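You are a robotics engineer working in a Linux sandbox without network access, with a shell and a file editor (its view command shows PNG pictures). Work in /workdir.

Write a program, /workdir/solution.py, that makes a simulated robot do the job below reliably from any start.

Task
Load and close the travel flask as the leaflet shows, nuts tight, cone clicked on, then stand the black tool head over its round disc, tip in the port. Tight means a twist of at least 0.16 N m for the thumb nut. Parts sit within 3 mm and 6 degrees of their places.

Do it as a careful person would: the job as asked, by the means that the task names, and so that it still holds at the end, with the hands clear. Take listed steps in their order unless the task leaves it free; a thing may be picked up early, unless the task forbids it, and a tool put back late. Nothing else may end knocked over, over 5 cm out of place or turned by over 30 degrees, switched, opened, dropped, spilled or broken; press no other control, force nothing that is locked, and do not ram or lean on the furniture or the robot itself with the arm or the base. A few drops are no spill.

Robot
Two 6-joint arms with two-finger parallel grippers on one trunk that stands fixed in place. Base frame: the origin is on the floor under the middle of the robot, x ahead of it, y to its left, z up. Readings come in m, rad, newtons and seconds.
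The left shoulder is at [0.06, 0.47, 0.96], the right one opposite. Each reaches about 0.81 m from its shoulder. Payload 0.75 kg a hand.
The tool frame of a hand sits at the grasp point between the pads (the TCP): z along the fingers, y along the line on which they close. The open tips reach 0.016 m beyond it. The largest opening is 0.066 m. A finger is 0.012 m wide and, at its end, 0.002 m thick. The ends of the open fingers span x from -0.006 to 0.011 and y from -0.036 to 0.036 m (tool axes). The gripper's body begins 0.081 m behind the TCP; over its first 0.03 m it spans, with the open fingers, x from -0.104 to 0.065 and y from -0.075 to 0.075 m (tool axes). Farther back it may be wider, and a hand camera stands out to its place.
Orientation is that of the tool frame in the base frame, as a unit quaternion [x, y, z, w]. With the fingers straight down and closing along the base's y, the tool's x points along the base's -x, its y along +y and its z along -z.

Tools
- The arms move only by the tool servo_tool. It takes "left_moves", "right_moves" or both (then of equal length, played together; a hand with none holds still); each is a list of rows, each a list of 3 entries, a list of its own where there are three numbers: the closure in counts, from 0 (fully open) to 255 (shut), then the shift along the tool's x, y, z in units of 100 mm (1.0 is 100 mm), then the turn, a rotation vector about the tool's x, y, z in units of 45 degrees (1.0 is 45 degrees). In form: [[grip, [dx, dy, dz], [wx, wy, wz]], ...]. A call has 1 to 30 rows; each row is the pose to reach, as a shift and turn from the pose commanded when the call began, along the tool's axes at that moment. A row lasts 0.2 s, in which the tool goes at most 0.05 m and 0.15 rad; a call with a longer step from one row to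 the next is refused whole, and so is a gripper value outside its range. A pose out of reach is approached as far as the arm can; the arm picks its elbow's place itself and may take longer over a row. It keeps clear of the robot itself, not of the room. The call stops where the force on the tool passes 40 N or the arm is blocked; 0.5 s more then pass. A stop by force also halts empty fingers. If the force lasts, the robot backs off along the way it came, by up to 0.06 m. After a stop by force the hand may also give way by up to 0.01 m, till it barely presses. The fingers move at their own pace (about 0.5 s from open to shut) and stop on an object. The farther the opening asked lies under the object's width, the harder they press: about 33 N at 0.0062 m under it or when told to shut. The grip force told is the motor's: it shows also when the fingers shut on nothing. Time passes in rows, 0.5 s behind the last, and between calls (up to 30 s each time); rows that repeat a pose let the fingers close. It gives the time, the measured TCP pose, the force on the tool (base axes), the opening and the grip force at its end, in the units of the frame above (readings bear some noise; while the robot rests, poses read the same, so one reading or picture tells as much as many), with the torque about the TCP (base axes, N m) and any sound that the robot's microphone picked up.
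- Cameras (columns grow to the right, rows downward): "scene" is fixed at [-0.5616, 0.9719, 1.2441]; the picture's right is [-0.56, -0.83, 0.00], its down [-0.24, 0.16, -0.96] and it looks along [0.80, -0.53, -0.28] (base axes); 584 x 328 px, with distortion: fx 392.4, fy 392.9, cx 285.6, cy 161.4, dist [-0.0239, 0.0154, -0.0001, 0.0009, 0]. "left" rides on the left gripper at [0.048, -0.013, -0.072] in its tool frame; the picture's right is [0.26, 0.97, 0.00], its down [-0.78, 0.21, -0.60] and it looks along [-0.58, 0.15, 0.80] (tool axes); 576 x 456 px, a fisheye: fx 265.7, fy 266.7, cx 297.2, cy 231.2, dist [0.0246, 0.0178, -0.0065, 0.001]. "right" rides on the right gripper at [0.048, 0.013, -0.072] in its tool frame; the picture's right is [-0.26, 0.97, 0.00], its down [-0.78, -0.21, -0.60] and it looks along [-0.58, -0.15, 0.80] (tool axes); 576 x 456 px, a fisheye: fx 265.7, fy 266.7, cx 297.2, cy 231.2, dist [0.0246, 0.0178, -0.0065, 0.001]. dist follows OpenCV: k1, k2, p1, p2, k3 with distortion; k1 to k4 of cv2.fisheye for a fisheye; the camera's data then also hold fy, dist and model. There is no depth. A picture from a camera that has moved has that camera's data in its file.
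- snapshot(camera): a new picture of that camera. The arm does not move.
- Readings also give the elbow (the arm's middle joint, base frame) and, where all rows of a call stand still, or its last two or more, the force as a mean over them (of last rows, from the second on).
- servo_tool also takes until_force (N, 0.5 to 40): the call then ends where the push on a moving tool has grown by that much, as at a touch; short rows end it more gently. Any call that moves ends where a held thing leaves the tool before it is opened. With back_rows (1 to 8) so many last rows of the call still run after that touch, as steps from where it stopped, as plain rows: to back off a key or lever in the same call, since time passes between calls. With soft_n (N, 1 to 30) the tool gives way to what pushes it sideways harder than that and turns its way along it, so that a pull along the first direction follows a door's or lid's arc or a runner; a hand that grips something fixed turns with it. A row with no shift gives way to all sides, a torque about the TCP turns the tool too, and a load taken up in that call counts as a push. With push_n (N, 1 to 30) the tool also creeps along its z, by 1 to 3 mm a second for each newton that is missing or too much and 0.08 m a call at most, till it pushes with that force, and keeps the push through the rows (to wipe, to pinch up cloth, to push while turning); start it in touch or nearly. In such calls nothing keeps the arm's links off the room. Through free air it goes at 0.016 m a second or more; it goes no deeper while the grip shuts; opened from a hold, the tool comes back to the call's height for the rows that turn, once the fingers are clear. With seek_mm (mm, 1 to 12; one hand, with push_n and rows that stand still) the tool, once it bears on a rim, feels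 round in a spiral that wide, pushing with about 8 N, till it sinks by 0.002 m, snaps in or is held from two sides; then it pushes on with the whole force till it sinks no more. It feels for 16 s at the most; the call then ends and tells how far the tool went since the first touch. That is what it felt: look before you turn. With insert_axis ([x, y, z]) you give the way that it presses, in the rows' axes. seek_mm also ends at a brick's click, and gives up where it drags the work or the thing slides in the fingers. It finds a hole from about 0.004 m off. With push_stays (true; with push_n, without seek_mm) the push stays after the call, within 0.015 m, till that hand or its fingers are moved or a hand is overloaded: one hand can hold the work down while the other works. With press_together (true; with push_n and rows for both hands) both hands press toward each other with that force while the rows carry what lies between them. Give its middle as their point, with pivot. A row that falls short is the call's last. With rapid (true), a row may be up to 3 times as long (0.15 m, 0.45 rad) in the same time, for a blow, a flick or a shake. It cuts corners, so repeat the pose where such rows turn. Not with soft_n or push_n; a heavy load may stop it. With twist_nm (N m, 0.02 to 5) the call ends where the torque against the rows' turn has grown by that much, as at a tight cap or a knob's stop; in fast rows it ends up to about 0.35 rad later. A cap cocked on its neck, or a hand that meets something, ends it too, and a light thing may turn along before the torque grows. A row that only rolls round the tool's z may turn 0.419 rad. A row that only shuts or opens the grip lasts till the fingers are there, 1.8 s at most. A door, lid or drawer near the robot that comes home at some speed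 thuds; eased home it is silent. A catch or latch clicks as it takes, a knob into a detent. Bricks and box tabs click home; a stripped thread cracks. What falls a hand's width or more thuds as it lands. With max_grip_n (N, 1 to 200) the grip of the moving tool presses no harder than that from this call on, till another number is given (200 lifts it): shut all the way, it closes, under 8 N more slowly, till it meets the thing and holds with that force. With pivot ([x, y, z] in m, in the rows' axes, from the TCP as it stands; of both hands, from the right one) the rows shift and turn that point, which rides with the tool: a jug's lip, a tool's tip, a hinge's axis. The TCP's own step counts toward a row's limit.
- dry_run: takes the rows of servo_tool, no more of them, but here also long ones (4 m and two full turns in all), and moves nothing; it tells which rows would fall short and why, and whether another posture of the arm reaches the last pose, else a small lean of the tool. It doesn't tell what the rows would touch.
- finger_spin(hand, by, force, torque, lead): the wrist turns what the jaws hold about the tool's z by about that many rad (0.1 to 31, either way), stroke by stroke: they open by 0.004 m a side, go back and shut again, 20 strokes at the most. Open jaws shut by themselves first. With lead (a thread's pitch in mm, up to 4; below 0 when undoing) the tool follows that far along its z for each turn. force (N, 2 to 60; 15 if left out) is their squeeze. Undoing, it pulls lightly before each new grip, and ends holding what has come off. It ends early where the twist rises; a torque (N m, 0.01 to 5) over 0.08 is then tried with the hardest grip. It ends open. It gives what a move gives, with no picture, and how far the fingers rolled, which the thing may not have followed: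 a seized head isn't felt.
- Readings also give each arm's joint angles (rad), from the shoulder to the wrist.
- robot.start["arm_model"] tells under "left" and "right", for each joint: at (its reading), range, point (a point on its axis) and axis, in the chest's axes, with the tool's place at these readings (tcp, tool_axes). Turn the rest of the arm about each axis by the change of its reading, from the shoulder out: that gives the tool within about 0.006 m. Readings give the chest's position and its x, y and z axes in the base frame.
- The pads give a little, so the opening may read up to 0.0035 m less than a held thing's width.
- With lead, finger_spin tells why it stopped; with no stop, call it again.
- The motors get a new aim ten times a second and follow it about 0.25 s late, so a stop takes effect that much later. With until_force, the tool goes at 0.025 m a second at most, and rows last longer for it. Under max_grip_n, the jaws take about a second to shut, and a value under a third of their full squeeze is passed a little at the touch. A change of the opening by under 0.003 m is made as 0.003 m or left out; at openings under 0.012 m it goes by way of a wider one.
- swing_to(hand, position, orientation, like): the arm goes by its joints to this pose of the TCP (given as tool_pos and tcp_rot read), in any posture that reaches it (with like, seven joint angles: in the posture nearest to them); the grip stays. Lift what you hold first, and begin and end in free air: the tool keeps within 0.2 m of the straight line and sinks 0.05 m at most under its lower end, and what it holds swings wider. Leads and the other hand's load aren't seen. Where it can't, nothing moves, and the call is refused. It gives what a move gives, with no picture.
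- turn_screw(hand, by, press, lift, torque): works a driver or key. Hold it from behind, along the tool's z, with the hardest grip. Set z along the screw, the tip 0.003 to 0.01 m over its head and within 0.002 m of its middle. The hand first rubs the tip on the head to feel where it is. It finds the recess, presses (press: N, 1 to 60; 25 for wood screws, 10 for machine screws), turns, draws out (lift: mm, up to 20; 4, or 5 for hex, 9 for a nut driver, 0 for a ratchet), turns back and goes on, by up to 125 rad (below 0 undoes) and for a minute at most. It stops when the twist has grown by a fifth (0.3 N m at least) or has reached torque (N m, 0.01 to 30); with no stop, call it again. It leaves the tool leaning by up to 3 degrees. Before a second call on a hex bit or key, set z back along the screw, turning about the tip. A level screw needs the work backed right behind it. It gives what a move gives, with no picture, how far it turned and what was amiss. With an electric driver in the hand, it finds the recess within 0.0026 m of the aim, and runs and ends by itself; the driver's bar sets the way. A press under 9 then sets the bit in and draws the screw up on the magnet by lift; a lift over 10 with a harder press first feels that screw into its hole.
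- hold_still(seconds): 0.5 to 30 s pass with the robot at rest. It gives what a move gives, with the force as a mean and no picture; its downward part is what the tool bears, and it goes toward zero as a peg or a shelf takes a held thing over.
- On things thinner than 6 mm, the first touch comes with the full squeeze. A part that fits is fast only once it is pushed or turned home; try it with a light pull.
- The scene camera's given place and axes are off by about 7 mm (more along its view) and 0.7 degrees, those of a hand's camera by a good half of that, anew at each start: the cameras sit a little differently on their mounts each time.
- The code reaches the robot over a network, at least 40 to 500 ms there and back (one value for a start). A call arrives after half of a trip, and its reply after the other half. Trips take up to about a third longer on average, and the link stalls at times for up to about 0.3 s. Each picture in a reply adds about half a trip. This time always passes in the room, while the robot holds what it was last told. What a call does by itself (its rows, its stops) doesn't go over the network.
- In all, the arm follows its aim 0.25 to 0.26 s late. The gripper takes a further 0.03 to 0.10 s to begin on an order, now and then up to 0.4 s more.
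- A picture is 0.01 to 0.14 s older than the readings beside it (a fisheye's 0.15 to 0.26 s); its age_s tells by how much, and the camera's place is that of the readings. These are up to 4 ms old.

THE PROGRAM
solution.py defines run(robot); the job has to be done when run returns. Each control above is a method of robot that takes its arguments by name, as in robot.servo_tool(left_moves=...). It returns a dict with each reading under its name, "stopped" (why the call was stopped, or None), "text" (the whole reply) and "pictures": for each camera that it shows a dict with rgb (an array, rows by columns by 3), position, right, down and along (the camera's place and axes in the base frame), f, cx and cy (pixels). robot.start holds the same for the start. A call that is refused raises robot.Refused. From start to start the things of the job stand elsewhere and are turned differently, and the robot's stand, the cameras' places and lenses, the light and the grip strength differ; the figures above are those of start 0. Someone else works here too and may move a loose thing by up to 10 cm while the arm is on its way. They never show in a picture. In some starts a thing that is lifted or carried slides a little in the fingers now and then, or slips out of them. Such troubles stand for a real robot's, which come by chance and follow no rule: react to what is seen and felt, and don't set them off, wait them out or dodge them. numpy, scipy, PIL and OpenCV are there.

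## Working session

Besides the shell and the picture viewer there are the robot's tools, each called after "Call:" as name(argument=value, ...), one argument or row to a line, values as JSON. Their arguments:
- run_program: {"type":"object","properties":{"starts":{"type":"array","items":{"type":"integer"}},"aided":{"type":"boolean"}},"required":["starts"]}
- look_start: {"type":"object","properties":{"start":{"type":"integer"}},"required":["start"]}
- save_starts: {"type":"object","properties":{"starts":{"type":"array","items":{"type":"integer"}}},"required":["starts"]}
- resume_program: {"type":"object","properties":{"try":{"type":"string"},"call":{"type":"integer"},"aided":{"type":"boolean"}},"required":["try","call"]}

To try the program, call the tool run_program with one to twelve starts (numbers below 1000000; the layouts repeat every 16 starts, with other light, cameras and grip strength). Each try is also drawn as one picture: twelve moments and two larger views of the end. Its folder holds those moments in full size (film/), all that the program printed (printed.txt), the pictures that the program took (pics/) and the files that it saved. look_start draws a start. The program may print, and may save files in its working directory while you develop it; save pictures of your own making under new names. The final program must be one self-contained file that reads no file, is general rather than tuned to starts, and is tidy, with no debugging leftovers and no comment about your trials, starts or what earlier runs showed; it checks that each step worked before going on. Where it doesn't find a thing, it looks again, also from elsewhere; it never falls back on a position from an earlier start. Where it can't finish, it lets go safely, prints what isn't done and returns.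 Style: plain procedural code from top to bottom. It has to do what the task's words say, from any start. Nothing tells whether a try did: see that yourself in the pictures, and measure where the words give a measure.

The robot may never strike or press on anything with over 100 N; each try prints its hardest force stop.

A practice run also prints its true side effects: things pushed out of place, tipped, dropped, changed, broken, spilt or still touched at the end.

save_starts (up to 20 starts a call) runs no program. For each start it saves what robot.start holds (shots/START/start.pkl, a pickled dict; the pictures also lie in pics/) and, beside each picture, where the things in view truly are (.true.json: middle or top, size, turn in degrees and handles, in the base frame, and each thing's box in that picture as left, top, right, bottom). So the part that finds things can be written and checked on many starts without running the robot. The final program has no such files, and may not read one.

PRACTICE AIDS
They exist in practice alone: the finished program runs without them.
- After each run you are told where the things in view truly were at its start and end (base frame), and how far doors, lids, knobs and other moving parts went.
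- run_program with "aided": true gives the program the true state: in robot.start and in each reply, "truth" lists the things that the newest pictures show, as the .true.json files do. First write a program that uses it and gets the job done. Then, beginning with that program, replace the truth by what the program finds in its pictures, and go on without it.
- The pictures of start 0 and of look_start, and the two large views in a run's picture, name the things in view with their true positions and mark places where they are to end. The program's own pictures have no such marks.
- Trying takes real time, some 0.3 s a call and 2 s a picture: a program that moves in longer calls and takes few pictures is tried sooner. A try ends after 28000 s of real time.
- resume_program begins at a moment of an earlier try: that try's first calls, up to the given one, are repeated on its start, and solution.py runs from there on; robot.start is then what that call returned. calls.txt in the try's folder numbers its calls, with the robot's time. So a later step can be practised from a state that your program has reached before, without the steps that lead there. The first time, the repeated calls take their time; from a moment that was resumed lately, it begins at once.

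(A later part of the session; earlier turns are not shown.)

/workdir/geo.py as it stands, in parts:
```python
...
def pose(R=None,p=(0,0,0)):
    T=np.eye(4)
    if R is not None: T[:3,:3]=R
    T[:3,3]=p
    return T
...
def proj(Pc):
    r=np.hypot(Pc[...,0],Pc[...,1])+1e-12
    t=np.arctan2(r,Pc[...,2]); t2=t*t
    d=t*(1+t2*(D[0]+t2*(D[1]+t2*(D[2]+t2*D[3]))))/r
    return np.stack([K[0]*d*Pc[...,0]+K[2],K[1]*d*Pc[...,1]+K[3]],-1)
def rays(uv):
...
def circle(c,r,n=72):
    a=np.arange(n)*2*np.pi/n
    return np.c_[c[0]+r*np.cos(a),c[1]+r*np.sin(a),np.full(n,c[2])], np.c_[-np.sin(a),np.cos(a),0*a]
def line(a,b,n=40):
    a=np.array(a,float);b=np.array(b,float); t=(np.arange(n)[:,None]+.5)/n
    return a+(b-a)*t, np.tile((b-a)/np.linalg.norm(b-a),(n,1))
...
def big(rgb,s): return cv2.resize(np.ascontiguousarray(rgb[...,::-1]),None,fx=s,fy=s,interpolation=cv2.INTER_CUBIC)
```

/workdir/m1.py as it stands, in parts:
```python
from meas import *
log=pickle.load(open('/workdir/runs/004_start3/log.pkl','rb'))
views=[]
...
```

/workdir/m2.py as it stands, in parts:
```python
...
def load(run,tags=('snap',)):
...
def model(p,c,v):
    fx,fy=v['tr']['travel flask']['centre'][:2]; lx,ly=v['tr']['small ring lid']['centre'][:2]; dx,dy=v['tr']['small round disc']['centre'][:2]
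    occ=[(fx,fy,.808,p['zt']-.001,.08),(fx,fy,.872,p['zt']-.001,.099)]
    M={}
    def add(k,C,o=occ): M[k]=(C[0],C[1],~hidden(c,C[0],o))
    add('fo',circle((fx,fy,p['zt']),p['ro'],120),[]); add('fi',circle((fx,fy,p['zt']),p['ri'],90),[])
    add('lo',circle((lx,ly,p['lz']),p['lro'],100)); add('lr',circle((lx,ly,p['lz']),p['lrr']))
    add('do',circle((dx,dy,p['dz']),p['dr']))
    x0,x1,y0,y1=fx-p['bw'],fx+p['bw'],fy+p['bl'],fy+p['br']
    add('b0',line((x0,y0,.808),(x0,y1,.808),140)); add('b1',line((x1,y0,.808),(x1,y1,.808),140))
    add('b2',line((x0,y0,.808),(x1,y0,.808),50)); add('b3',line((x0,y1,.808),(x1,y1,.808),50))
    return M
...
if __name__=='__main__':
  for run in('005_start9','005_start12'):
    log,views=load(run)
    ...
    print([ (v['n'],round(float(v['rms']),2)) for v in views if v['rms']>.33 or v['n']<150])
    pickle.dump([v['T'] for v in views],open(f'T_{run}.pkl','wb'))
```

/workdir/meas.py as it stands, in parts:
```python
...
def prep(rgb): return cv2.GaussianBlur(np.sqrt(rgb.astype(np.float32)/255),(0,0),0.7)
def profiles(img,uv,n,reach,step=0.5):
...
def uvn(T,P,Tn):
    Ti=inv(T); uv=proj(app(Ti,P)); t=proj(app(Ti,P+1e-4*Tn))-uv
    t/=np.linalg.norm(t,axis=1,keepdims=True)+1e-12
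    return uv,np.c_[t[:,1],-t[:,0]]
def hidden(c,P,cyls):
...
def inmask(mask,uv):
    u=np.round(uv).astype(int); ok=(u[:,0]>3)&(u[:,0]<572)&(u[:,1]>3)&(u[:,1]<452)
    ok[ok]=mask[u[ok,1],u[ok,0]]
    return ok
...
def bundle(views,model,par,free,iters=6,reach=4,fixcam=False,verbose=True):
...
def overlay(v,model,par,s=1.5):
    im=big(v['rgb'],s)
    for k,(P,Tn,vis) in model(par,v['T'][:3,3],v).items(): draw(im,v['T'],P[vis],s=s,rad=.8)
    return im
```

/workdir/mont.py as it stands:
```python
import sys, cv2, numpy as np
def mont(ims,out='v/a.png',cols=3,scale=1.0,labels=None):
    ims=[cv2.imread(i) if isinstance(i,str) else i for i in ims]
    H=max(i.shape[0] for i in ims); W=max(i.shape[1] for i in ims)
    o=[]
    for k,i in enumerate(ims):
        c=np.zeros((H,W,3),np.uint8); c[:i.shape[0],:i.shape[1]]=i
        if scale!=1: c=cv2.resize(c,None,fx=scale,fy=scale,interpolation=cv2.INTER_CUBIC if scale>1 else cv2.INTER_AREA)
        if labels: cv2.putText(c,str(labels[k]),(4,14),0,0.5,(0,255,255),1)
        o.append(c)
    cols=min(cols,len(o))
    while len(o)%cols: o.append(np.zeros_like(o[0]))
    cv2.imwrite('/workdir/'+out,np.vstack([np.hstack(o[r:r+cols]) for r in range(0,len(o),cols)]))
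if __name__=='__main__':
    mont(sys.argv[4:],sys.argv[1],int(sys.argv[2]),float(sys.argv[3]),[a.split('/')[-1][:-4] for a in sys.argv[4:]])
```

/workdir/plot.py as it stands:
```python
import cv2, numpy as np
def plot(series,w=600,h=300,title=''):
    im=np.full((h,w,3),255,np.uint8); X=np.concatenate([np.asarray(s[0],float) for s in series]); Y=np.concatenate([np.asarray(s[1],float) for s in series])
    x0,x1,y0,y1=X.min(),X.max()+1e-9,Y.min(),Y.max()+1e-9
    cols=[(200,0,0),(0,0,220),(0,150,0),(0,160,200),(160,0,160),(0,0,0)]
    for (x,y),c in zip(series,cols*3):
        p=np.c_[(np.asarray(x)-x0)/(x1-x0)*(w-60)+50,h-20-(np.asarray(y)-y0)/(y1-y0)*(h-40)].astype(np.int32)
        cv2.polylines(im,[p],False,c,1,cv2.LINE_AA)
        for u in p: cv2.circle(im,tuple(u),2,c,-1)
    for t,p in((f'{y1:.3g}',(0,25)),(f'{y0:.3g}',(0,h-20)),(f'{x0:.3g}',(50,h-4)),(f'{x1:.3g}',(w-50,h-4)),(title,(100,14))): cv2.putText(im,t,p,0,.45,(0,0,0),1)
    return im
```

View /workdir/v/a.png

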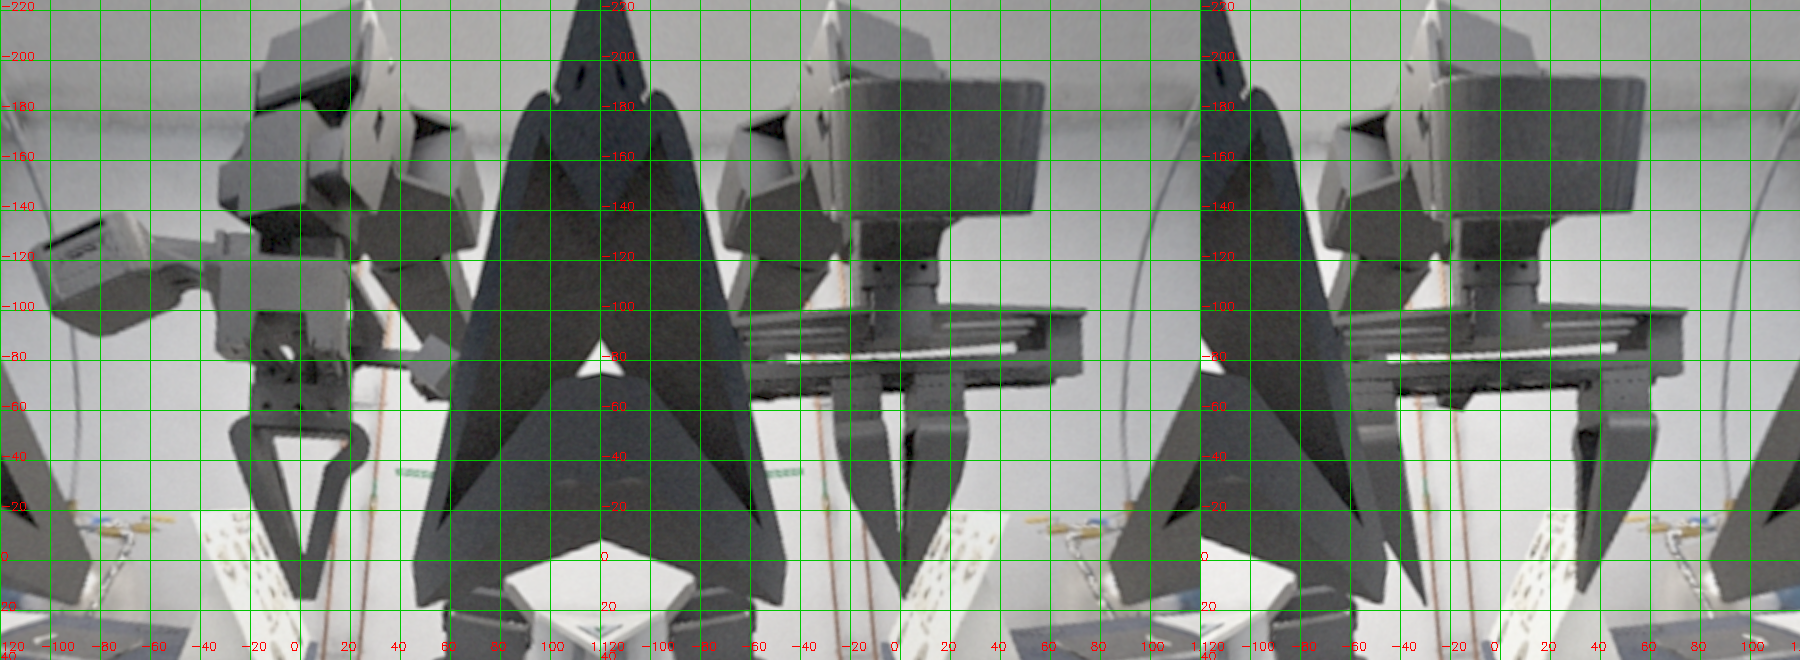

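```bash
cd /workdir; export OMP_NUM_THREADS=1
python3 - <<'EOF'
from m2 import *
log,views=load('005_start9',('finger',)); ims=[]
for i in(0,3):
    im=big(views[i]['rgb'][140:456,60:520],2); im=(255*(im/255.)**.55).astype(np.uint8)
    for x in range(80,520,20): cv2.line(im,((x-60)*2,0),((x-60)*2,8),(0,0,255)); cv2.putText(im,str(x),((x-60)*2-10,20),0,.35,(0,0,255))
    for y in range(160,456,20): cv2.putText(im,str(y),(0,(y-140)*2+4),0,.35,(0,0,255))
    for x in range(80,520,20):
        for y in range(160,456,20): cv2.circle(im,((x-60)*2,(y-140)*2),1,(0,255,0),-1)
    ims.append(im)
mont(ims,cols=2)
EOF
```

```text
(no output)
```

View /workdir/v/a.png

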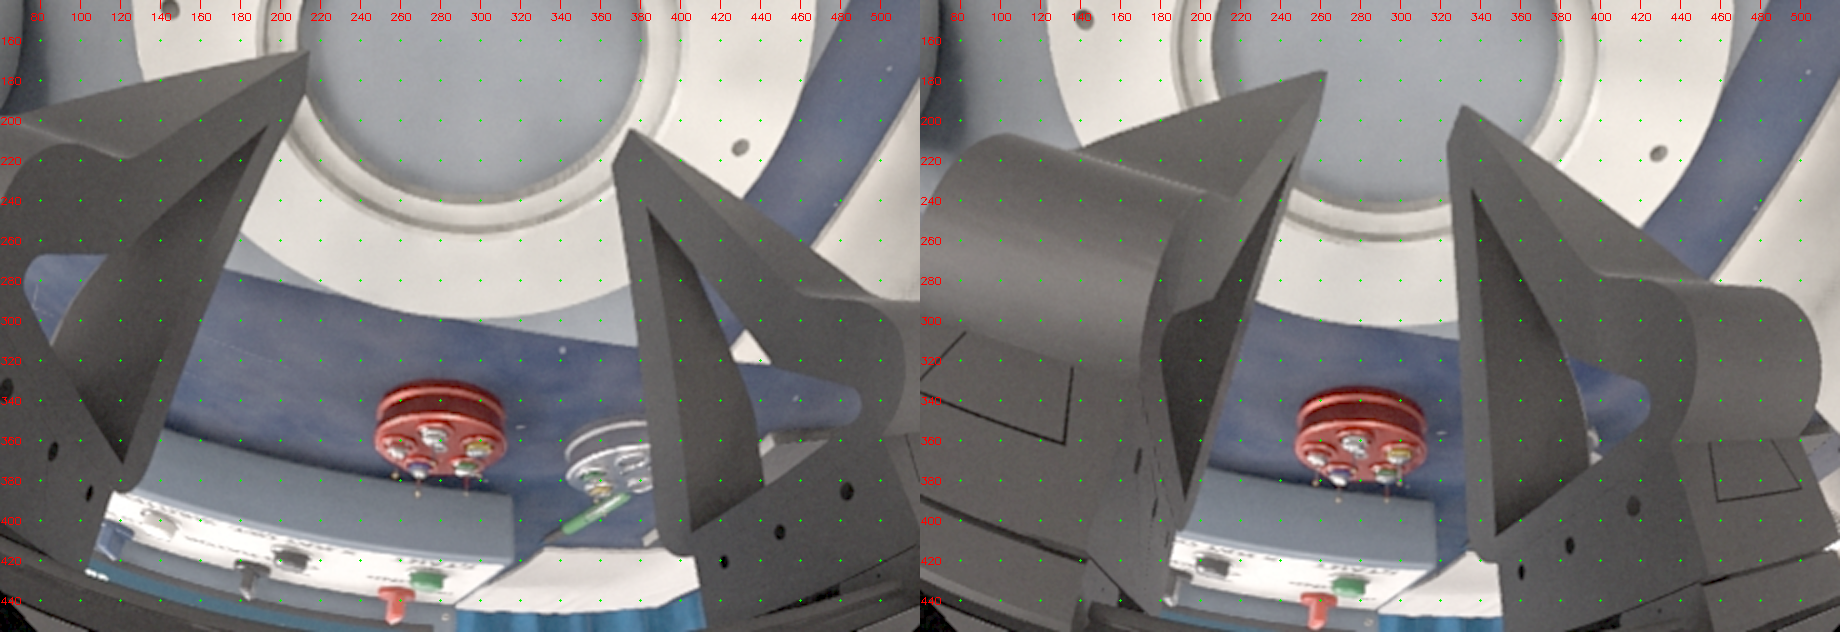

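```bash
cd /workdir; export OMP_NUM_THREADS=1; cat > m4.py <<'EOF'
from m2 import *
def mount0(h):
    s=-1 if h=='left' else 1
    a=np.array([-.5768,-.153*s,.8024]); r=np.array([-.2563*s,.9666,0]); d=np.cross(a,r); u,_,v=np.linalg.svd(np.c_[r,d,a])
    return pose(u@v,[.0484,.013*s,-.0723])
G=[]
for run in('005_start9','005_start12'):
    log,views=load(run,('finger',))
    for h in('left','right'): G.append(dict(name=run+h,h=h,V=[dict(img=v['img'],rgb=v['rgb'],w=v['rd'][h+'_width']) for v in views if v['h']==h and v['rd'][h+'_width']>.02]))
for s in list(range(19))+[5001]:
    d=pickle.load(open(f'shots/{s}/start.pkl','rb'))
    for h in('left','right'): G.append(dict(name=f'{s}{h}',h=h,V=[dict(img=prep(d['pictures'][h]['rgb']),rgb=d['pictures'][h]['rgb'],w=d[h+'_width'])]))
# A outer tip, D outer far, B inner tip, C inner far, tip edge from B to E
fp=np.array([.0055,.0015,.0195,.022, -.0025,0.0,-.0245,.003, .0,.016,.0,.016])
def fmodel(p,w):
    L=[((p[0],p[1],.015),(p[2],p[3],-.025),20),((p[4],p[5],.014),(p[6],p[7],-.04),30),((-.0012,p[8],p[9]),(.0042,p[10],p[11]),5)]
    P=[];T=[];pol=[]
    for s in(-1,1):
        for (a,b,n),o in zip(L,(1,-1,1)):
            x,t=line(a,b,n); P.append((x+[0,w/2,0])*[1,s,1]); T.append(t*[1,s,1]*o*s)
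    return np.vstack(P),np.vstack(T)
def mnt(g): return pose(rv(g['x'][3:])@mount0(g['h'])[:3,:3],mount0(g['h'])[:3,3]+g['x'][:3])
def pickpol(img,uv,n,reach):
    d,g=profiles(img,uv,n,reach+1); s=np.maximum(SG*g.mean(2),0)
    w=s*np.exp(-.5*(d/reach)**2); pk=(s[:,1:-1]>=s[:,:-2])&(s[:,1:-1]>s[:,2:])
    k=np.argmax(w[:,1:-1]*pk,1)+1; i=np.arange(len(uv)); a,b,c=s[i,k-1],s[i,k],s[i,k+1]
    return d[k]+.5*np.clip(.5*(a-c)/(a-2*b+c-1e-9),-1,1),b*pk[i,k-1]
SG=1
if __name__=='__main__':
    g=G[0]; g['x']=np.array([.0043,.001,0,0,0,0]); v=g['V'][0]; P,T=fmodel(fp,v['w']); uv,n=uvn(mnt(g),P,T)
    im=big(v['rgb'],2)
    for a,b in zip(uv,n): cv2.line(im,tuple((a*2).astype(int)),tuple((a*2+b*12).astype(int)),(0,255,0)); cv2.circle(im,tuple((a*2).astype(int)),2,(0,0,255),-1)
    cv2.imwrite('v/a.png',im)
EOF
python3 m4.py
```

```text
(no output)
```

View /workdir/v/a.png

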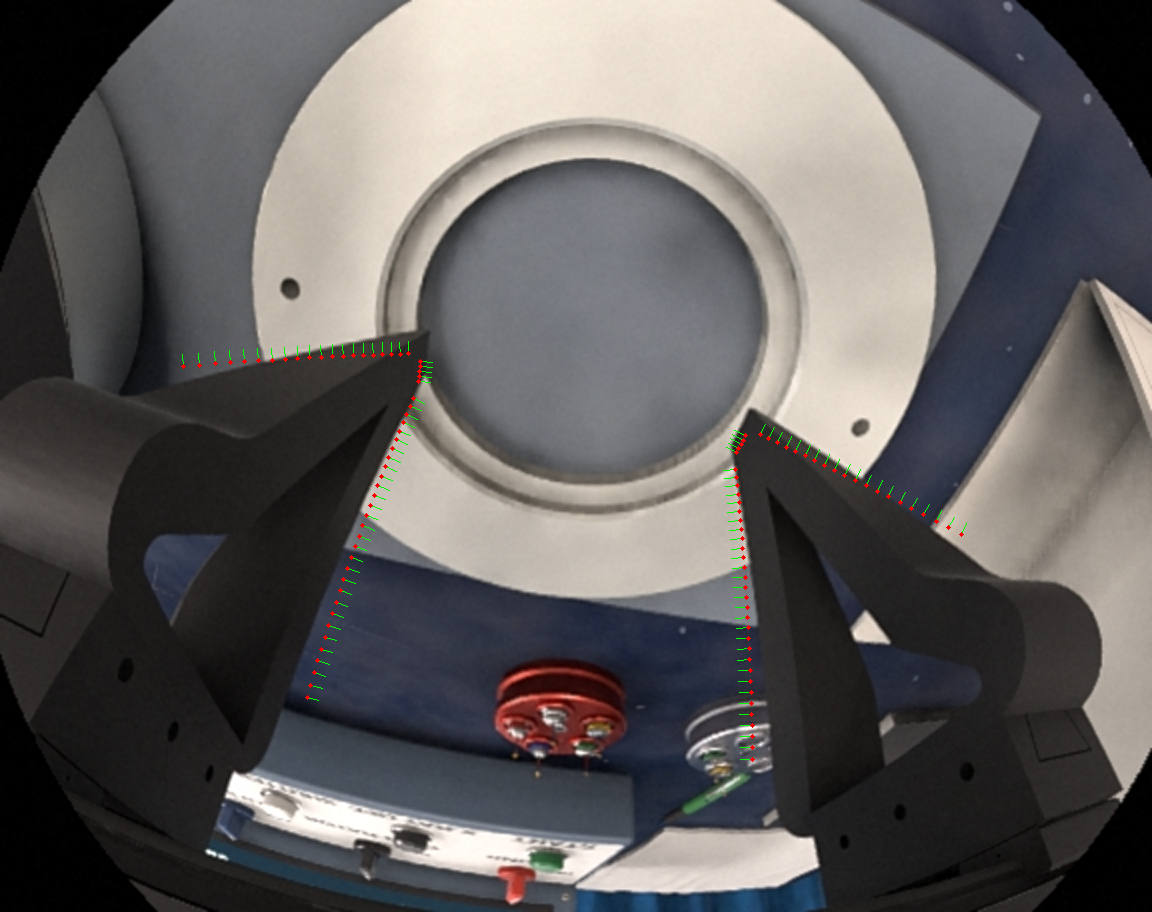

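```bash
cd /workdir; export OMP_NUM_THREADS=1; cat > m5.py <<'EOF'
from m4 import *
g=G[0]; g['x']=np.array([.0043,.001,0,0,0,0]); M=mnt(g)
def tri(obs):
    A=np.zeros((3,3)); b=np.zeros(3)
    for s,w,uv in obs:
        o=M[:3,3]*[1,s,1]-[0,w/2,0]; d=(M[:3,:3]@rays(uv))*[1,s,1]; Q=np.eye(3)-np.outer(d,d); A+=Q; b+=Q@o
    return np.linalg.solve(A,b)
print('A',tri([(-1,.066,(213,165)),(1,.066,(375,204)),(-1,.027,(262.5,175)),(1,.027,(331,191.5))]))
print('B',tri([(-1,.066,(213,185)),(1,.066,(366,223)),(1,.027,(323,212))]))
print('hole tip',tri([(-1,.066,(194,201)),(1,.066,(383,242)),(1,.027,(335,232))]))
def online(pts,z):
    # plane pairs through camera for each finger -> 3D line
    N=[];d=[]
    for s,w,u1,u2 in pts:
        o=M[:3,3]*[1,s,1]-[0,w/2,0]; n=np.cross((M[:3,:3]@rays(u1))*[1,s,1],(M[:3,:3]@rays(u2))*[1,s,1]); n/=np.linalg.norm(n); N.append(n); d.append(n@o)
    N=np.array(N); return [np.linalg.lstsq(N[:,:2],d-N[:,2]*zz,rcond=None)[0] for zz in z]
o=online([(-1,.066,(210,165),(100,192)),(1,.066,(377,204),(490,286)),(-1,.027,(260,175),(142,213)),(1,.027,(333,192),(455,279))],(.015,-.025)); print(o)
i=online([(-1,.066,(213,185),(135,370)),(1,.066,(366,223),(390,400)),(1,.027,(323,212),(335,405))],(.014,-.04)); print(i)
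fp=np.r_[o[0],o[1],i[0],i[1],0,.016,0,.016]
import m4
def fmodel(p,w):
    L=[((p[0],p[1],.015),(p[2],p[3],-.025),20),((p[4],p[5],.014),(p[6],p[7],-.04),30),((-.0012,p[8],p[9]),(.0062,p[10],p[11]),5)]
    P=[];T=[]
    for s in(-1,1):
        for (a,b,n),o in zip(L,(1,-1,1)):
            x,t=line(a,b,n); P.append((x+[0,w/2,0])*[1,s,1]); T.append(t*[1,s,1]*o*s)
    return np.vstack(P),np.vstack(T)
def search(g,fp):
    rng=np.random.default_rng(0); g['x']=np.zeros(6)
    for rep,sg,reach in((0,.004,60),(1,.002,20)):
        S=[];J=[]
        for v in g['V'][:3]:
            P,T=fmodel(fp,v['w']); uv,n=uvn(mnt(g),P,T); d,gr=profiles(v['img'],uv,n,reach,1); S.append(np.clip(gr.mean(2),-.01,.04))
            J.append(np.stack([((proj(app(inv(pose(None,1e-5*e)@mnt(g)),P))-uv)*n).sum(1)/1e-5 for e in np.eye(3)],1))
        s=np.vstack(S); J=np.vstack(J); mu=np.zeros(3); C=np.eye(3)*sg**2; i=np.arange(len(s))
        for b in(4,3,2,1.5,1,1):
            X=rng.multivariate_normal(mu,C,2000); sc=cv2.GaussianBlur(s,(0,1),b)[i,np.clip(np.round(X@J.T+reach).astype(int),0,len(d)-1)].mean(1)
            top=X[np.argsort(-sc)[:40]]; mu=top.mean(0); C=np.cov(top.T)*1.5
        g['x'][:3]+=mu
fp0=fp.copy()
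for outer in range(2):
  for g in G: search(g,fp)
  for it in range(8):
    N=12+6*len(G); H=np.zeros((N,N)); b=np.zeros(N); H[:12,:12]+=np.eye(12)/.003**2; b[:12]+=(fp-fp0)/.003**2
    for j in(9,11): H[j,j]+=1/.00002**2; b[j]+=(fp[j]-.016)/.00002**2
    for k,g in enumerate(G):
        sl=slice(12+6*k,18+6*k); pr=1/np.array([.003]*3+[.005]*3)**2; H[sl,sl]+=np.diag(pr); b[sl]+=pr*g['x']; rr=[]
        for v in g['V']:
            P,T=fmodel(fp,v['w']); uv,n=uvn(mnt(g),P,T); off,s=pickpol(v['img'],uv,n,5 if it<4 else 2); ok=s>.01; tgt=uv+n*off[:,None]
            f=lambda p,x:((proj(app(inv(mnt(dict(g,x=x))),fmodel(p,v['w'])[0]))-tgt)*n).sum(1)
            r=f(fp,g['x']); J=np.zeros((len(r),N))
            for j in range(12): J[:,j]=(f(fp+1e-5*np.eye(12)[j],g['x'])-r)/1e-5
            for j in range(6): J[:,12+6*k+j]=(f(fp,g['x']+1e-5*np.eye(6)[j])-r)/1e-5
            w=ok/(1+(r/max(.4,3*.6**it))**2)**2/.5**2; H+=J.T@(J*w[:,None]); b+=J.T@(w*r); rr+=list(r[ok])
        g['mad']=np.median(np.abs(rr)); g['n']=len(rr)/len(g['V'])
    x=-np.linalg.solve(H,b); fp=fp+x[:12]
    for k,g in enumerate(G): g['x']=g['x']+x[12+6*k:18+6*k]
print('fp',np.round(fp*1000,2)); sd=np.sqrt(np.diag(np.linalg.inv(H))); print(np.round(sd[:18]*1000,2))
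for g in G[:14]: print(g['name'],np.round(g['x'][:3]*1000,1),np.round(np.degrees(g['x'][3:]),2),round(g['mad'],2),g['n'])
print([(g['name'],round(float(g['mad']),2),g['n']) for g in G if g['mad']>.2 or g['n']<70])
for h in('left','right'):
    X=np.array([g['x'] for g in G[4:] if g['h']==h]); print(h,X.mean(0)*1000,X.std(0)*1000,abs(X).max(0)*1000)
EOF
time python3 m5.py
```

```text
A [0.008  0.0005 0.0209]
B [-0.0002 -0.0007  0.0184]
hole tip [0.0017 0.002  0.0032]
[array([0.009 , 0.0042]), array([0.0166, 0.0224])]
[array([-0.0034,  0.0005]), array([-0.0203,  0.0051])]
fp [  8.25   2.72  16.41  19.68  -2.32   0.16 -21.72   5.47  -0.1   16.    -0.05  16.  ]
[0.44 0.15 0.44 0.17 0.44 0.03 0.44 0.04 0.04 0.02 0.04 0.02 0.44 0.12 0.16 0.95 1.29 0.84]
005_start9left [ 3.9  0.6 -4.4] [-0.18  0.28 -0.26] 0.1 101.5
005_start9right [-1.6 -0.5 -2.2] [-0.42 -0.08  0.31] 0.1 105.0
005_start12left [ 5.2  0.9 -6.3] [-0.25 -0.38  0.08] 0.1 103.0
005_start12right [ 0.7 -0.2 -3.9] [-0.13  0.04 -0.06] 0.14 107.66666666666667
0left [-10.2   1.6   6.3] [-0.01 -0.03 -0.31] 0.09 99.0
0right [ 0.3  2.5 -4.1] [-0.04  0.26  0.31] 0.09 107.0
1left [-0.4 -1.8 -3.9] [-0.43  0.03 -0.31] 0.14 105.0
1right [-2.   2.5 -0.8] [-0.05 -0.03  0.15] 0.1 78.0
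2left [0.2 4.2 3.7] [-0.32 -0.1  -0.21] 0.12 101.0
2right [-7.5  5.9  6.7] [ 0.01 -0.07  0.03] 0.1 82.0
3left [ 1.6 -1.8  7.4] [-0.17  0.08  0.22] 0.08 104.0
3right [-0.2  0.6  0.8] [ 0.05 -0.09 -0.48] 0.15 86.0
4left [-0.   1.   4.9] [ 0.25 -0.1   0.07] 0.09 102.0
4right [ 4.3 -0.6 -7.1] [ 0.27  0.14 -0.36] 0.08 83.0
[('9right', 0.26, 100.0), ('12right', 0.21, 69.0)]
left [ 0.055   0.1017 -0.1266 -2.3353 -1.1459 -2.0896] [4.0516 1.4223 4.2621 2.8467 3.1762 4.2581] [10.1513  4.1926  7.3855  7.4714  6.9437  9.4588]
right [-0.3934  0.5023  1.2668  0.1289  1.3544 -2.2414] [2.96   2.8257 4.3531 3.0646 3.3771 5.2586] [ 7.5226  5.8816  7.12    7.2346  7.7127 13.7813]
real	0m8.591s
user	0m8.232s
sys	0m0.356s
```

```bash
cd /workdir; export OMP_NUM_THREADS=1
cat > m6.py <<'EOF'
from m2 import *
V=[]
for run in('005_start9','005_start12'):
    log,views=load(run); Ts=pickle.load(open(f'T_{run}.pkl','rb'))
    for v,T in zip(views,Ts): v['T']=T; V.append(v)
log,views=load('004_start3'); Ts=pickle.load(open('m1.pkl','rb'))[1]
for v,T in zip(views,Ts): v['T']=T
bundle(views,model,par,[],iters=4,reach=3,verbose=False); V+=views
def ortho(v,O,ex,ey,W,H,ppm):
    u,w=np.meshgrid((np.arange(W)-W/2)/ppm,(H/2-np.arange(H))/ppm); P=O+u[...,None]*ex+w[...,None]*ey
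    q=proj(app(inv(v['T']),P)).astype(np.float32)
    return cv2.remap(np.ascontiguousarray(v['rgb'][...,::-1]),q[...,0],q[...,1],cv2.INTER_CUBIC)
def sideview(v,c,W,H,ppm,step=5):
    d=np.array(c)-v['T'][:3,3]; ex=np.cross(d,[0,0,1]); ex/=np.linalg.norm(ex)
    im=ortho(v,np.array(c),ex,np.array([0,0,1.]),W,H,ppm); im=(255*(im/255.)**.7).astype(np.uint8)
    for a in range(-200,200,step):
        x=int(W/2+a/1000*ppm); y=int(H/2-(a/1000+.808-c[2])*ppm)
        if a%(2*step)==0: cv2.putText(im,str(a),(x-6,H-3),0,.35,(0,0,255)); cv2.putText(im,str(a),(0,y+4),0,.35,(0,0,255))
        for b in range(-200,200,step): cv2.circle(im,(x,int(H/2-(b/1000+.808-c[2])*ppm)),1,(0,255,0),-1)
    return im
def best(name,dz=0,n=3,key=None):
    o=[]
    for v in V:
        if name not in v['tr']: continue
        t=v['tr'][name]; c=np.array(t['centre'])+[0,0,dz]; u=proj(app(inv(v['T']),c[None]+np.array([[0,0,0],[.015,0,0],[-.015,0,0],[0,.015,0],[0,-.015,0]])))
        if t.get('tilt',0)>5 and name!='tool head' or not inmask(v['mask'],u).all() or hidden(v['T'][:3,3],c[None],[(*v['tr']['travel flask']['centre'][:2],.8,.9,.11)])[0] and name!='travel flask': continue
        d=c-v['T'][:3,3]; L=np.linalg.norm(d); o.append((np.hypot(*d[:2])/L/L,v,c))
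    o.sort(key=lambda a:-a[0]); return o[:n]
if __name__=='__main__':
    ims=[]
    for nm in('teal mini puck','orange mini puck','port cone','thumb nut','small round disc'):
        for s,v,c in best(nm,n=2): ims.append(sideview(v,c,450,400,6000))
    for s,v,c in best('travel flask',n=2): ims.append(sideview(v,c,450,400,2000,10))
    mont(ims,cols=4)
EOF
python3 m6.py
```

```text
(no output)
```

View /workdir/v/a.png

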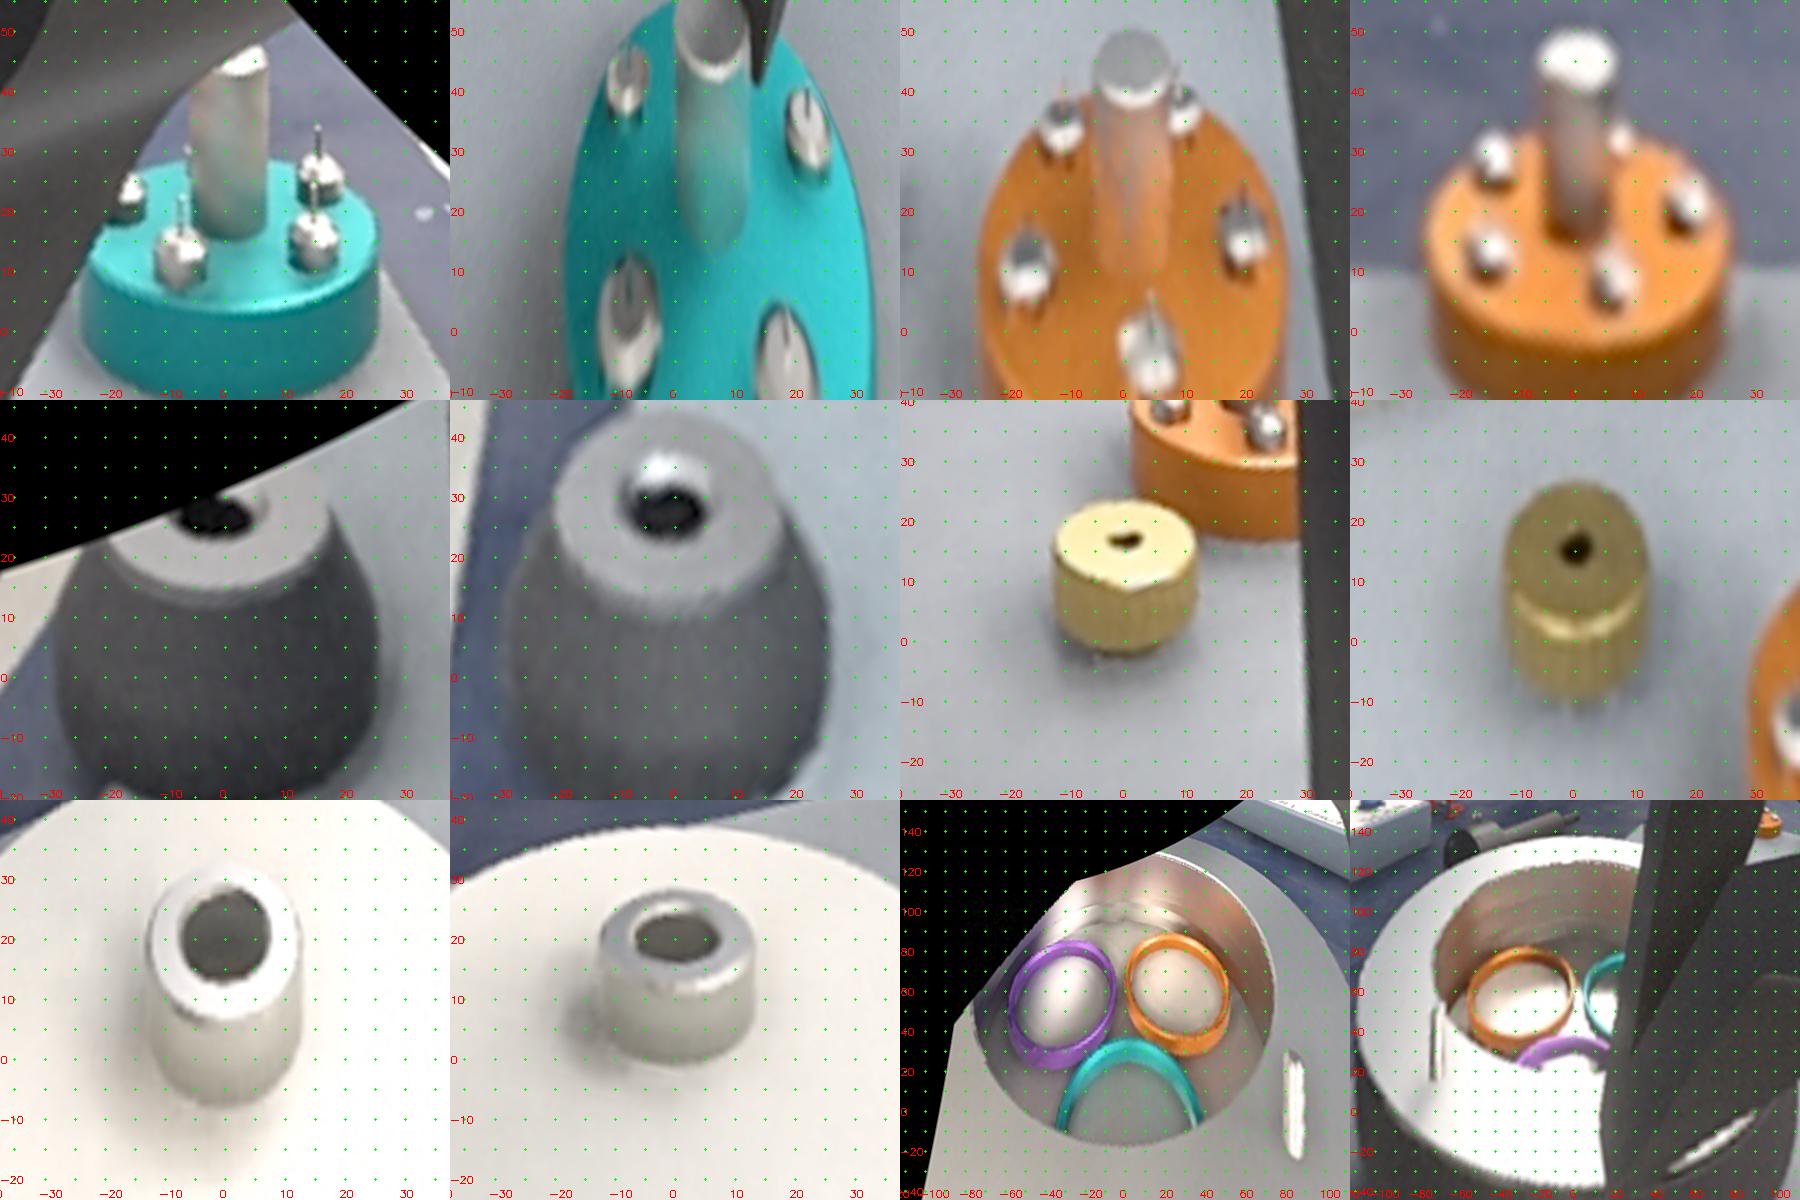

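```bash
cd /workdir; export OMP_NUM_THREADS=1; cat > m7.py <<'EOF'
from m6 import *
def lut(prof,res=.00025):
    p=np.array(prof); R=p[:,0].max(); z0=p[:,1].min(); H=p[:,1].max()-z0
    im=np.zeros((int(H/res)+9,int(R/res)+9),np.uint8); cv2.fillPoly(im,[np.round(((p-[0,z0])/res+[0,4])*16).astype(np.int32)],1,8,4)
    im=cv2.erode(im,np.ones((3,3)),borderType=cv2.BORDER_REPLICATE)
    return im,z0-4*res,res,np.hypot(R,H)*1.5
def blocked(L,c,P):
    im,z0,res,size=L; d=c-P; d/=np.linalg.norm(d,axis=1,keepdims=True)
    Q=P[:,None]+d[:,None]*(np.linspace(0,1,70)**1.5*size+.0005)[None,:,None]
    i=np.clip(((Q[...,2]-z0)/res+.5).astype(int),0,im.shape[0]-1); j=np.minimum((np.hypot(Q[...,0],Q[...,1])/res+.5).astype(int),im.shape[1]-1)
    return im[i,j].any(1)
def revolve(prof,rims,sides,T,cam,vis=None):
    c=app(inv(T),cam); M={}
    for i in rims: M[f'r{i}']=circle((0,0,prof[i][1]),prof[i][0],40)
    rho=np.hypot(c[0],c[1]); a=np.arctan2(c[1],c[0]); okk={}
    for i in sides:
        (r0,z0),(r1,z1)=prof[i],prof[i+1]; k=(r0+(c[2]-z0)*(r1-r0)/(z1-z0))/rho
        for s in(-1,1):
            b=a+s*np.arccos(np.clip(k,-1,1)); e=np.array([np.cos(b),np.sin(b)]); M[f's{i}{s}']=line((*(r0*e),z0),(*(r1*e),z1),10); okk[f's{i}{s}']=abs(k)<.95
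    return {k:(app(T,P),Tn@T[:3,:3].T,(~blocked(vis,c,P))&okk.get(k,True)) for k,(P,Tn) in M.items()}
def fitpart(name,proff,par,rims,sides,maxd=.26,free=None,posef=None,show=4,extra=None,z=.808,ctr=None):
    keys={}; W=[]
    for v in V:
        if name not in v['tr']: continue
        t=v['tr'][name]; c=np.array(t['centre']); F=v['tr']['travel flask']['centre']
        if (t.get('tilt',0)>5 and not posef) or np.linalg.norm(c-v['T'][:3,3])>maxd or not inmask(v['mask'],proj(app(inv(v['T']),c[None])))[0]: continue
        if v['run']=='004_start3' and name in('teal mini puck','thumb nut'): continue
        k=keys.setdefault((v['run'],tuple(c)),len(keys)); par.setdefault(f'x{k}',c[0]); par.setdefault(f'y{k}',c[1]); W.append(dict(v,key=k,F=F))
    L={}
    def mdl(p,cam,v):
        prof=proff(p)
        if p is par: L['l']=lut(prof)
        T=posef(p,v['key']) if posef else pose(None,(p[f"x{v['key']}"],p[f"y{v['key']}"],z))
        M=revolve(prof,rims,sides,T,cam,L['l'])
        if extra: M.update(extra(p,T,cam,v))
        if name!='travel flask': M={k:(P,Tn,s&~hidden(cam,P,[(*v['F'][:2],.8,.898,.098)])) for k,(P,Tn,s) in M.items()}
        return M
    print(name,len(W)); bundle(W,mdl,par,[k for k in par if free is None or k in free or k[0] in 'xy' and k[1].isdigit()],iters=8,reach=3,fixcam=True)
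    W.sort(key=lambda v:np.linalg.norm(np.array(v['tr'][name]['centre'])-v['T'][:3,3])); ims=[]
    for v in W[:show]:
        c=np.array(v['tr'][name]['centre']); u=proj(app(inv(v['T']),c)); rad=max(v['tr'][name]['size'])*.7*266/np.linalg.norm(c-v['T'][:3,3]); s=min(225/rad,6)
        im=overlay(v,mdl,par,s); ims.append(cv2.getRectSubPix(im,(450,450),(float(u[0]*s),float(u[1]*s))))
    return ims
mm=lambda **k:{a:b/1000 for a,b in k.items()}
if __name__=='__main__':
    ims=[]
    for nm in('teal mini puck','orange mini puck'):
        ims+=fitpart(nm,lambda p:[(0,0),(p['r'],0),(p['r'],p['h']),(p['s'],p['h']),(p['s'],p['t']),(0,p['t'])],mm(r=25,h=16,s=6.5,t=44),[1,2,4],[1,3],show=1)
    ims+=fitpart('port cone',lambda p:[(0,0),(p['r'],0),(p['r'],p['h']),(p['s'],p['t']),(p['c'],p['t']),(p['b'],p['u']),(p['b'],.01),(0,.01)],mm(r=27,h=4,s=19,t=27,c=8.5,b=6.3,u=24),[1,2,3,4,5],[2],show=2)
    ims+=fitpart('thumb nut',lambda p:[(p['b'],0),(.008,0),(.008,p['h']),(p['r'],p['h']),(p['r'],p['t']),(p['b'],p['t'])],mm(r=12,h=3,t=15,b=2.7),[3,4,5],[3],show=2)
    ims+=fitpart('small round disc',lambda p:[(0,0),(p['r'],0),(p['r'],p['h']),(p['s'],p['h']),(p['s'],p['t']),(p['b'],p['t']),(p['b'],.005),(0,.005)],mm(r=55.4,h=9,s=12.5,t=20,b=7),[2,3,4,5],[3],show=2)
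    def holes(p,T,cam,v): return {f'h{s}':(app(T,circle((0,s*p['hy'],p['h']),p['hr'],16)[0]),circle((0,0,0),1,16)[1],np.ones(16,bool)) for s in(-1,1)}
    ims+=fitpart('small ring lid',lambda p:[(p['b'],0),(p['r'],0),(p['r'],p['h']),(p['s'],p['h']),(p['s2'],p['h2']),(p['s2'],p['t']),(p['b'],p['t'])],mm(r=96.6,h=12.8,s=57.2,s2=56,h2=11.5,t=6,b=48,hy=83,hr=3.2),[0,2,3,5,6],[],show=2,extra=holes)
    def rings(p,T,cam,v):
        M={}
        for k,a in enumerate((0,120,240)):
            Tk=T@pose(None,(p['rc']*np.cos(np.radians(a)),p['rc']*np.sin(np.radians(a)),0)); prof=[(p['ra'],p['zf']),(p['rb'],p['zf']),(p['rb'],p['zr']),(p['ra'],p['zr'])]
            c=app(inv(T),cam)
            for n,(P,Tn,s) in revolve(prof,[0,1,2,3],[],Tk,cam,lut(prof)).items():
                Q=app(inv(T),P); e=Q+(c-Q)*((.09-Q[:,2])/(c[2]-Q[:,2]))[:,None]; M[f'{k}{n}']=(P,Tn,s&(np.hypot(e[:,0],e[:,1])<.066))
        for s in(-1,1):
            prof=[(0,.09),(p['sr'],.09),(p['sr'],.11),(0,.11)]
            for n,x in revolve(prof,[],[1],T@pose(None,(0,s*p['sy'],0)),cam,lut(prof)).items(): M[f'st{s}{n}']=x
        return M
    ims+=fitpart('travel flask',lambda p:[(0,0),(p['b'],0),(p['b'],p['c']),(p['k'],p['c']),(p['k'],p['kt']),(p['r'],p['h']),(p['i'],p['h']),(p['j'],p['g']),(p['j'],p['zf']),(0,p['zf'])],mm(b=80,c=62,k=98,kt=88,r=97,h=90,i=69,j=67.5,g=88.5,zf=12,rc=35,ra=26,rb=29,zr=18,sr=2.5,sy=83),[1,3,5,6,7,8],[1,3],show=2,extra=rings)
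    mont(ims,cols=4)
EOF
time python3 m7.py
```

```text
teal mini puck 13
r=24.85(0.01) h=18.55(0.08) s=6.07(0.01) t=47.10(0.07) x0=324.42(0.02) y0=-169.91(0.02) x1=336.15(0.03) y1=-260.71(0.03)
r1:-0.74/0.75 r2:+0.01/0.37 r4:-0.01/0.34 s1-1:+0.00/0.30 s11:+0.16/0.28 s3-1:-0.03/0.53 s31:+0.31/0.70
orange mini puck 10
r=24.81(0.02) h=18.58(0.10) s=6.06(0.02) t=45.62(0.08) x0=400.83(0.02) y0=-186.72(0.02) x1=414.62(0.04) y1=-260.56(0.04) x2=414.71(0.04) y2=-161.47(0.03)
r1:-0.62/0.69 r2:+0.05/0.23 r4:+0.01/0.41 s1-1:-0.06/0.33 s11:-0.02/0.20 s3-1:+0.02/0.75 s31:-0.31/0.65
port cone 14
r=26.62(0.02) h=3.61(0.13) s=18.86(0.01) t=30.24(0.06) c=6.43(0.02) b=6.07(0.02) u=28.51(0.08) x0=313.19(0.01) y0=24.77(0.02) x1=305.64(0.03) y1=-67.68(0.03) x2=312.33(0.02) y2=33.66(0.03)
r1:-0.60/0.61 r2:+0.26/0.58 r3:+0.02/0.19 r4:-0.69/0.81 r5:-0.02/0.19 s2-1:+0.14/0.43 s21:-0.34/0.42
thumb nut 6
r=11.81(0.02) h=7.99(0.22) t=18.55(0.15) b=2.64(0.02) x0=375.24(0.04) y0=-52.33(0.02)
r3:-0.01/0.29 r4:+0.07/0.36 r5:+0.02/0.14 s3-1:+0.36/0.47 s31:+0.75/0.92
small round disc 5
r=55.72(0.04) h=8.27(0.10) s=12.93(0.02) t=20.21(0.09) b=7.10(0.03) x0=460.75(0.05) y0=-6.12(0.07) x1=460.70(0.06) y1=-106.36(0.05) x2=460.56(0.07) y2=-5.38(0.04)
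r2:-0.04/0.18 r3:-0.03/0.24 r4:-0.07/0.52 r5:+0.00/0.26 s3-1:+0.93/0.95 s31:+0.15/0.20
small ring lid 2
r=97.63(0.08) h=10.94(0.13) s=56.70(0.05) s2=57.19(0.08) h2=11.50(20.00) t=5.74(0.12) b=48.58(0.03) hy=84.77(0.10) hr=2.67(0.05) x0=415.58(0.04) y0=405.20(0.03)
h-1:+0.06/0.70 h1:+0.01/0.15 r0:+0.28/0.40 r2:-0.01/0.28 r3:-0.04/0.34 r5:+0.68/0.99 r6:-0.09/0.31
travel flask 22
b=79.41(0.11) c=50.61(0.28) k=96.83(0.04) kt=84.58(20.00) r=97.04(0.02) h=90.16(0.03) i=68.81(0.02) j=68.28(0.02) g=89.48(0.05) zf=12.26(0.07) rc=35.27(0.01) ra=26.23(0.01) rb=28.68(0.01) zr=20.77(0.05) sr=1.91(0.01) sy=83.12(0.02) x0=414.95(0.01) y0=180.09(0.01) x1=414.90(0.02) y1=80.10(0.02) x2=415.14(0.02) y2=180.11(0.01)
0r0:+0.36/0.98 0r1:-0.18/1.04 0r2:+0.12/0.94 0r3:+0.01/1.02 1r0:+0.15/0.98 1r1:-0.48/0.82 1r2:+0.11/1.00 1r3:-0.02/1.01 2r0:+0.04/0.97 2r1:-0.49/1.08 2r2:-0.00/1.05 2r3:+0.11/1.05 r1:-0.00/0.55 r3:+0.47/0.77 r5:-0.01/0.28 r6:-0.09/0.49 r7:+0.57/0.91 r8:+0.21/1.19 s3-1:+0.21/0.59 s31:-0.29/0.94 st-1s1-1:-0.08/0.39 st-1s11:-0.68/1.53 st1s1-1:-0.08/0.36 st1s11:-0.03/0.26
real	0m23.523s
user	0m22.873s
sys	0m0.628s
```

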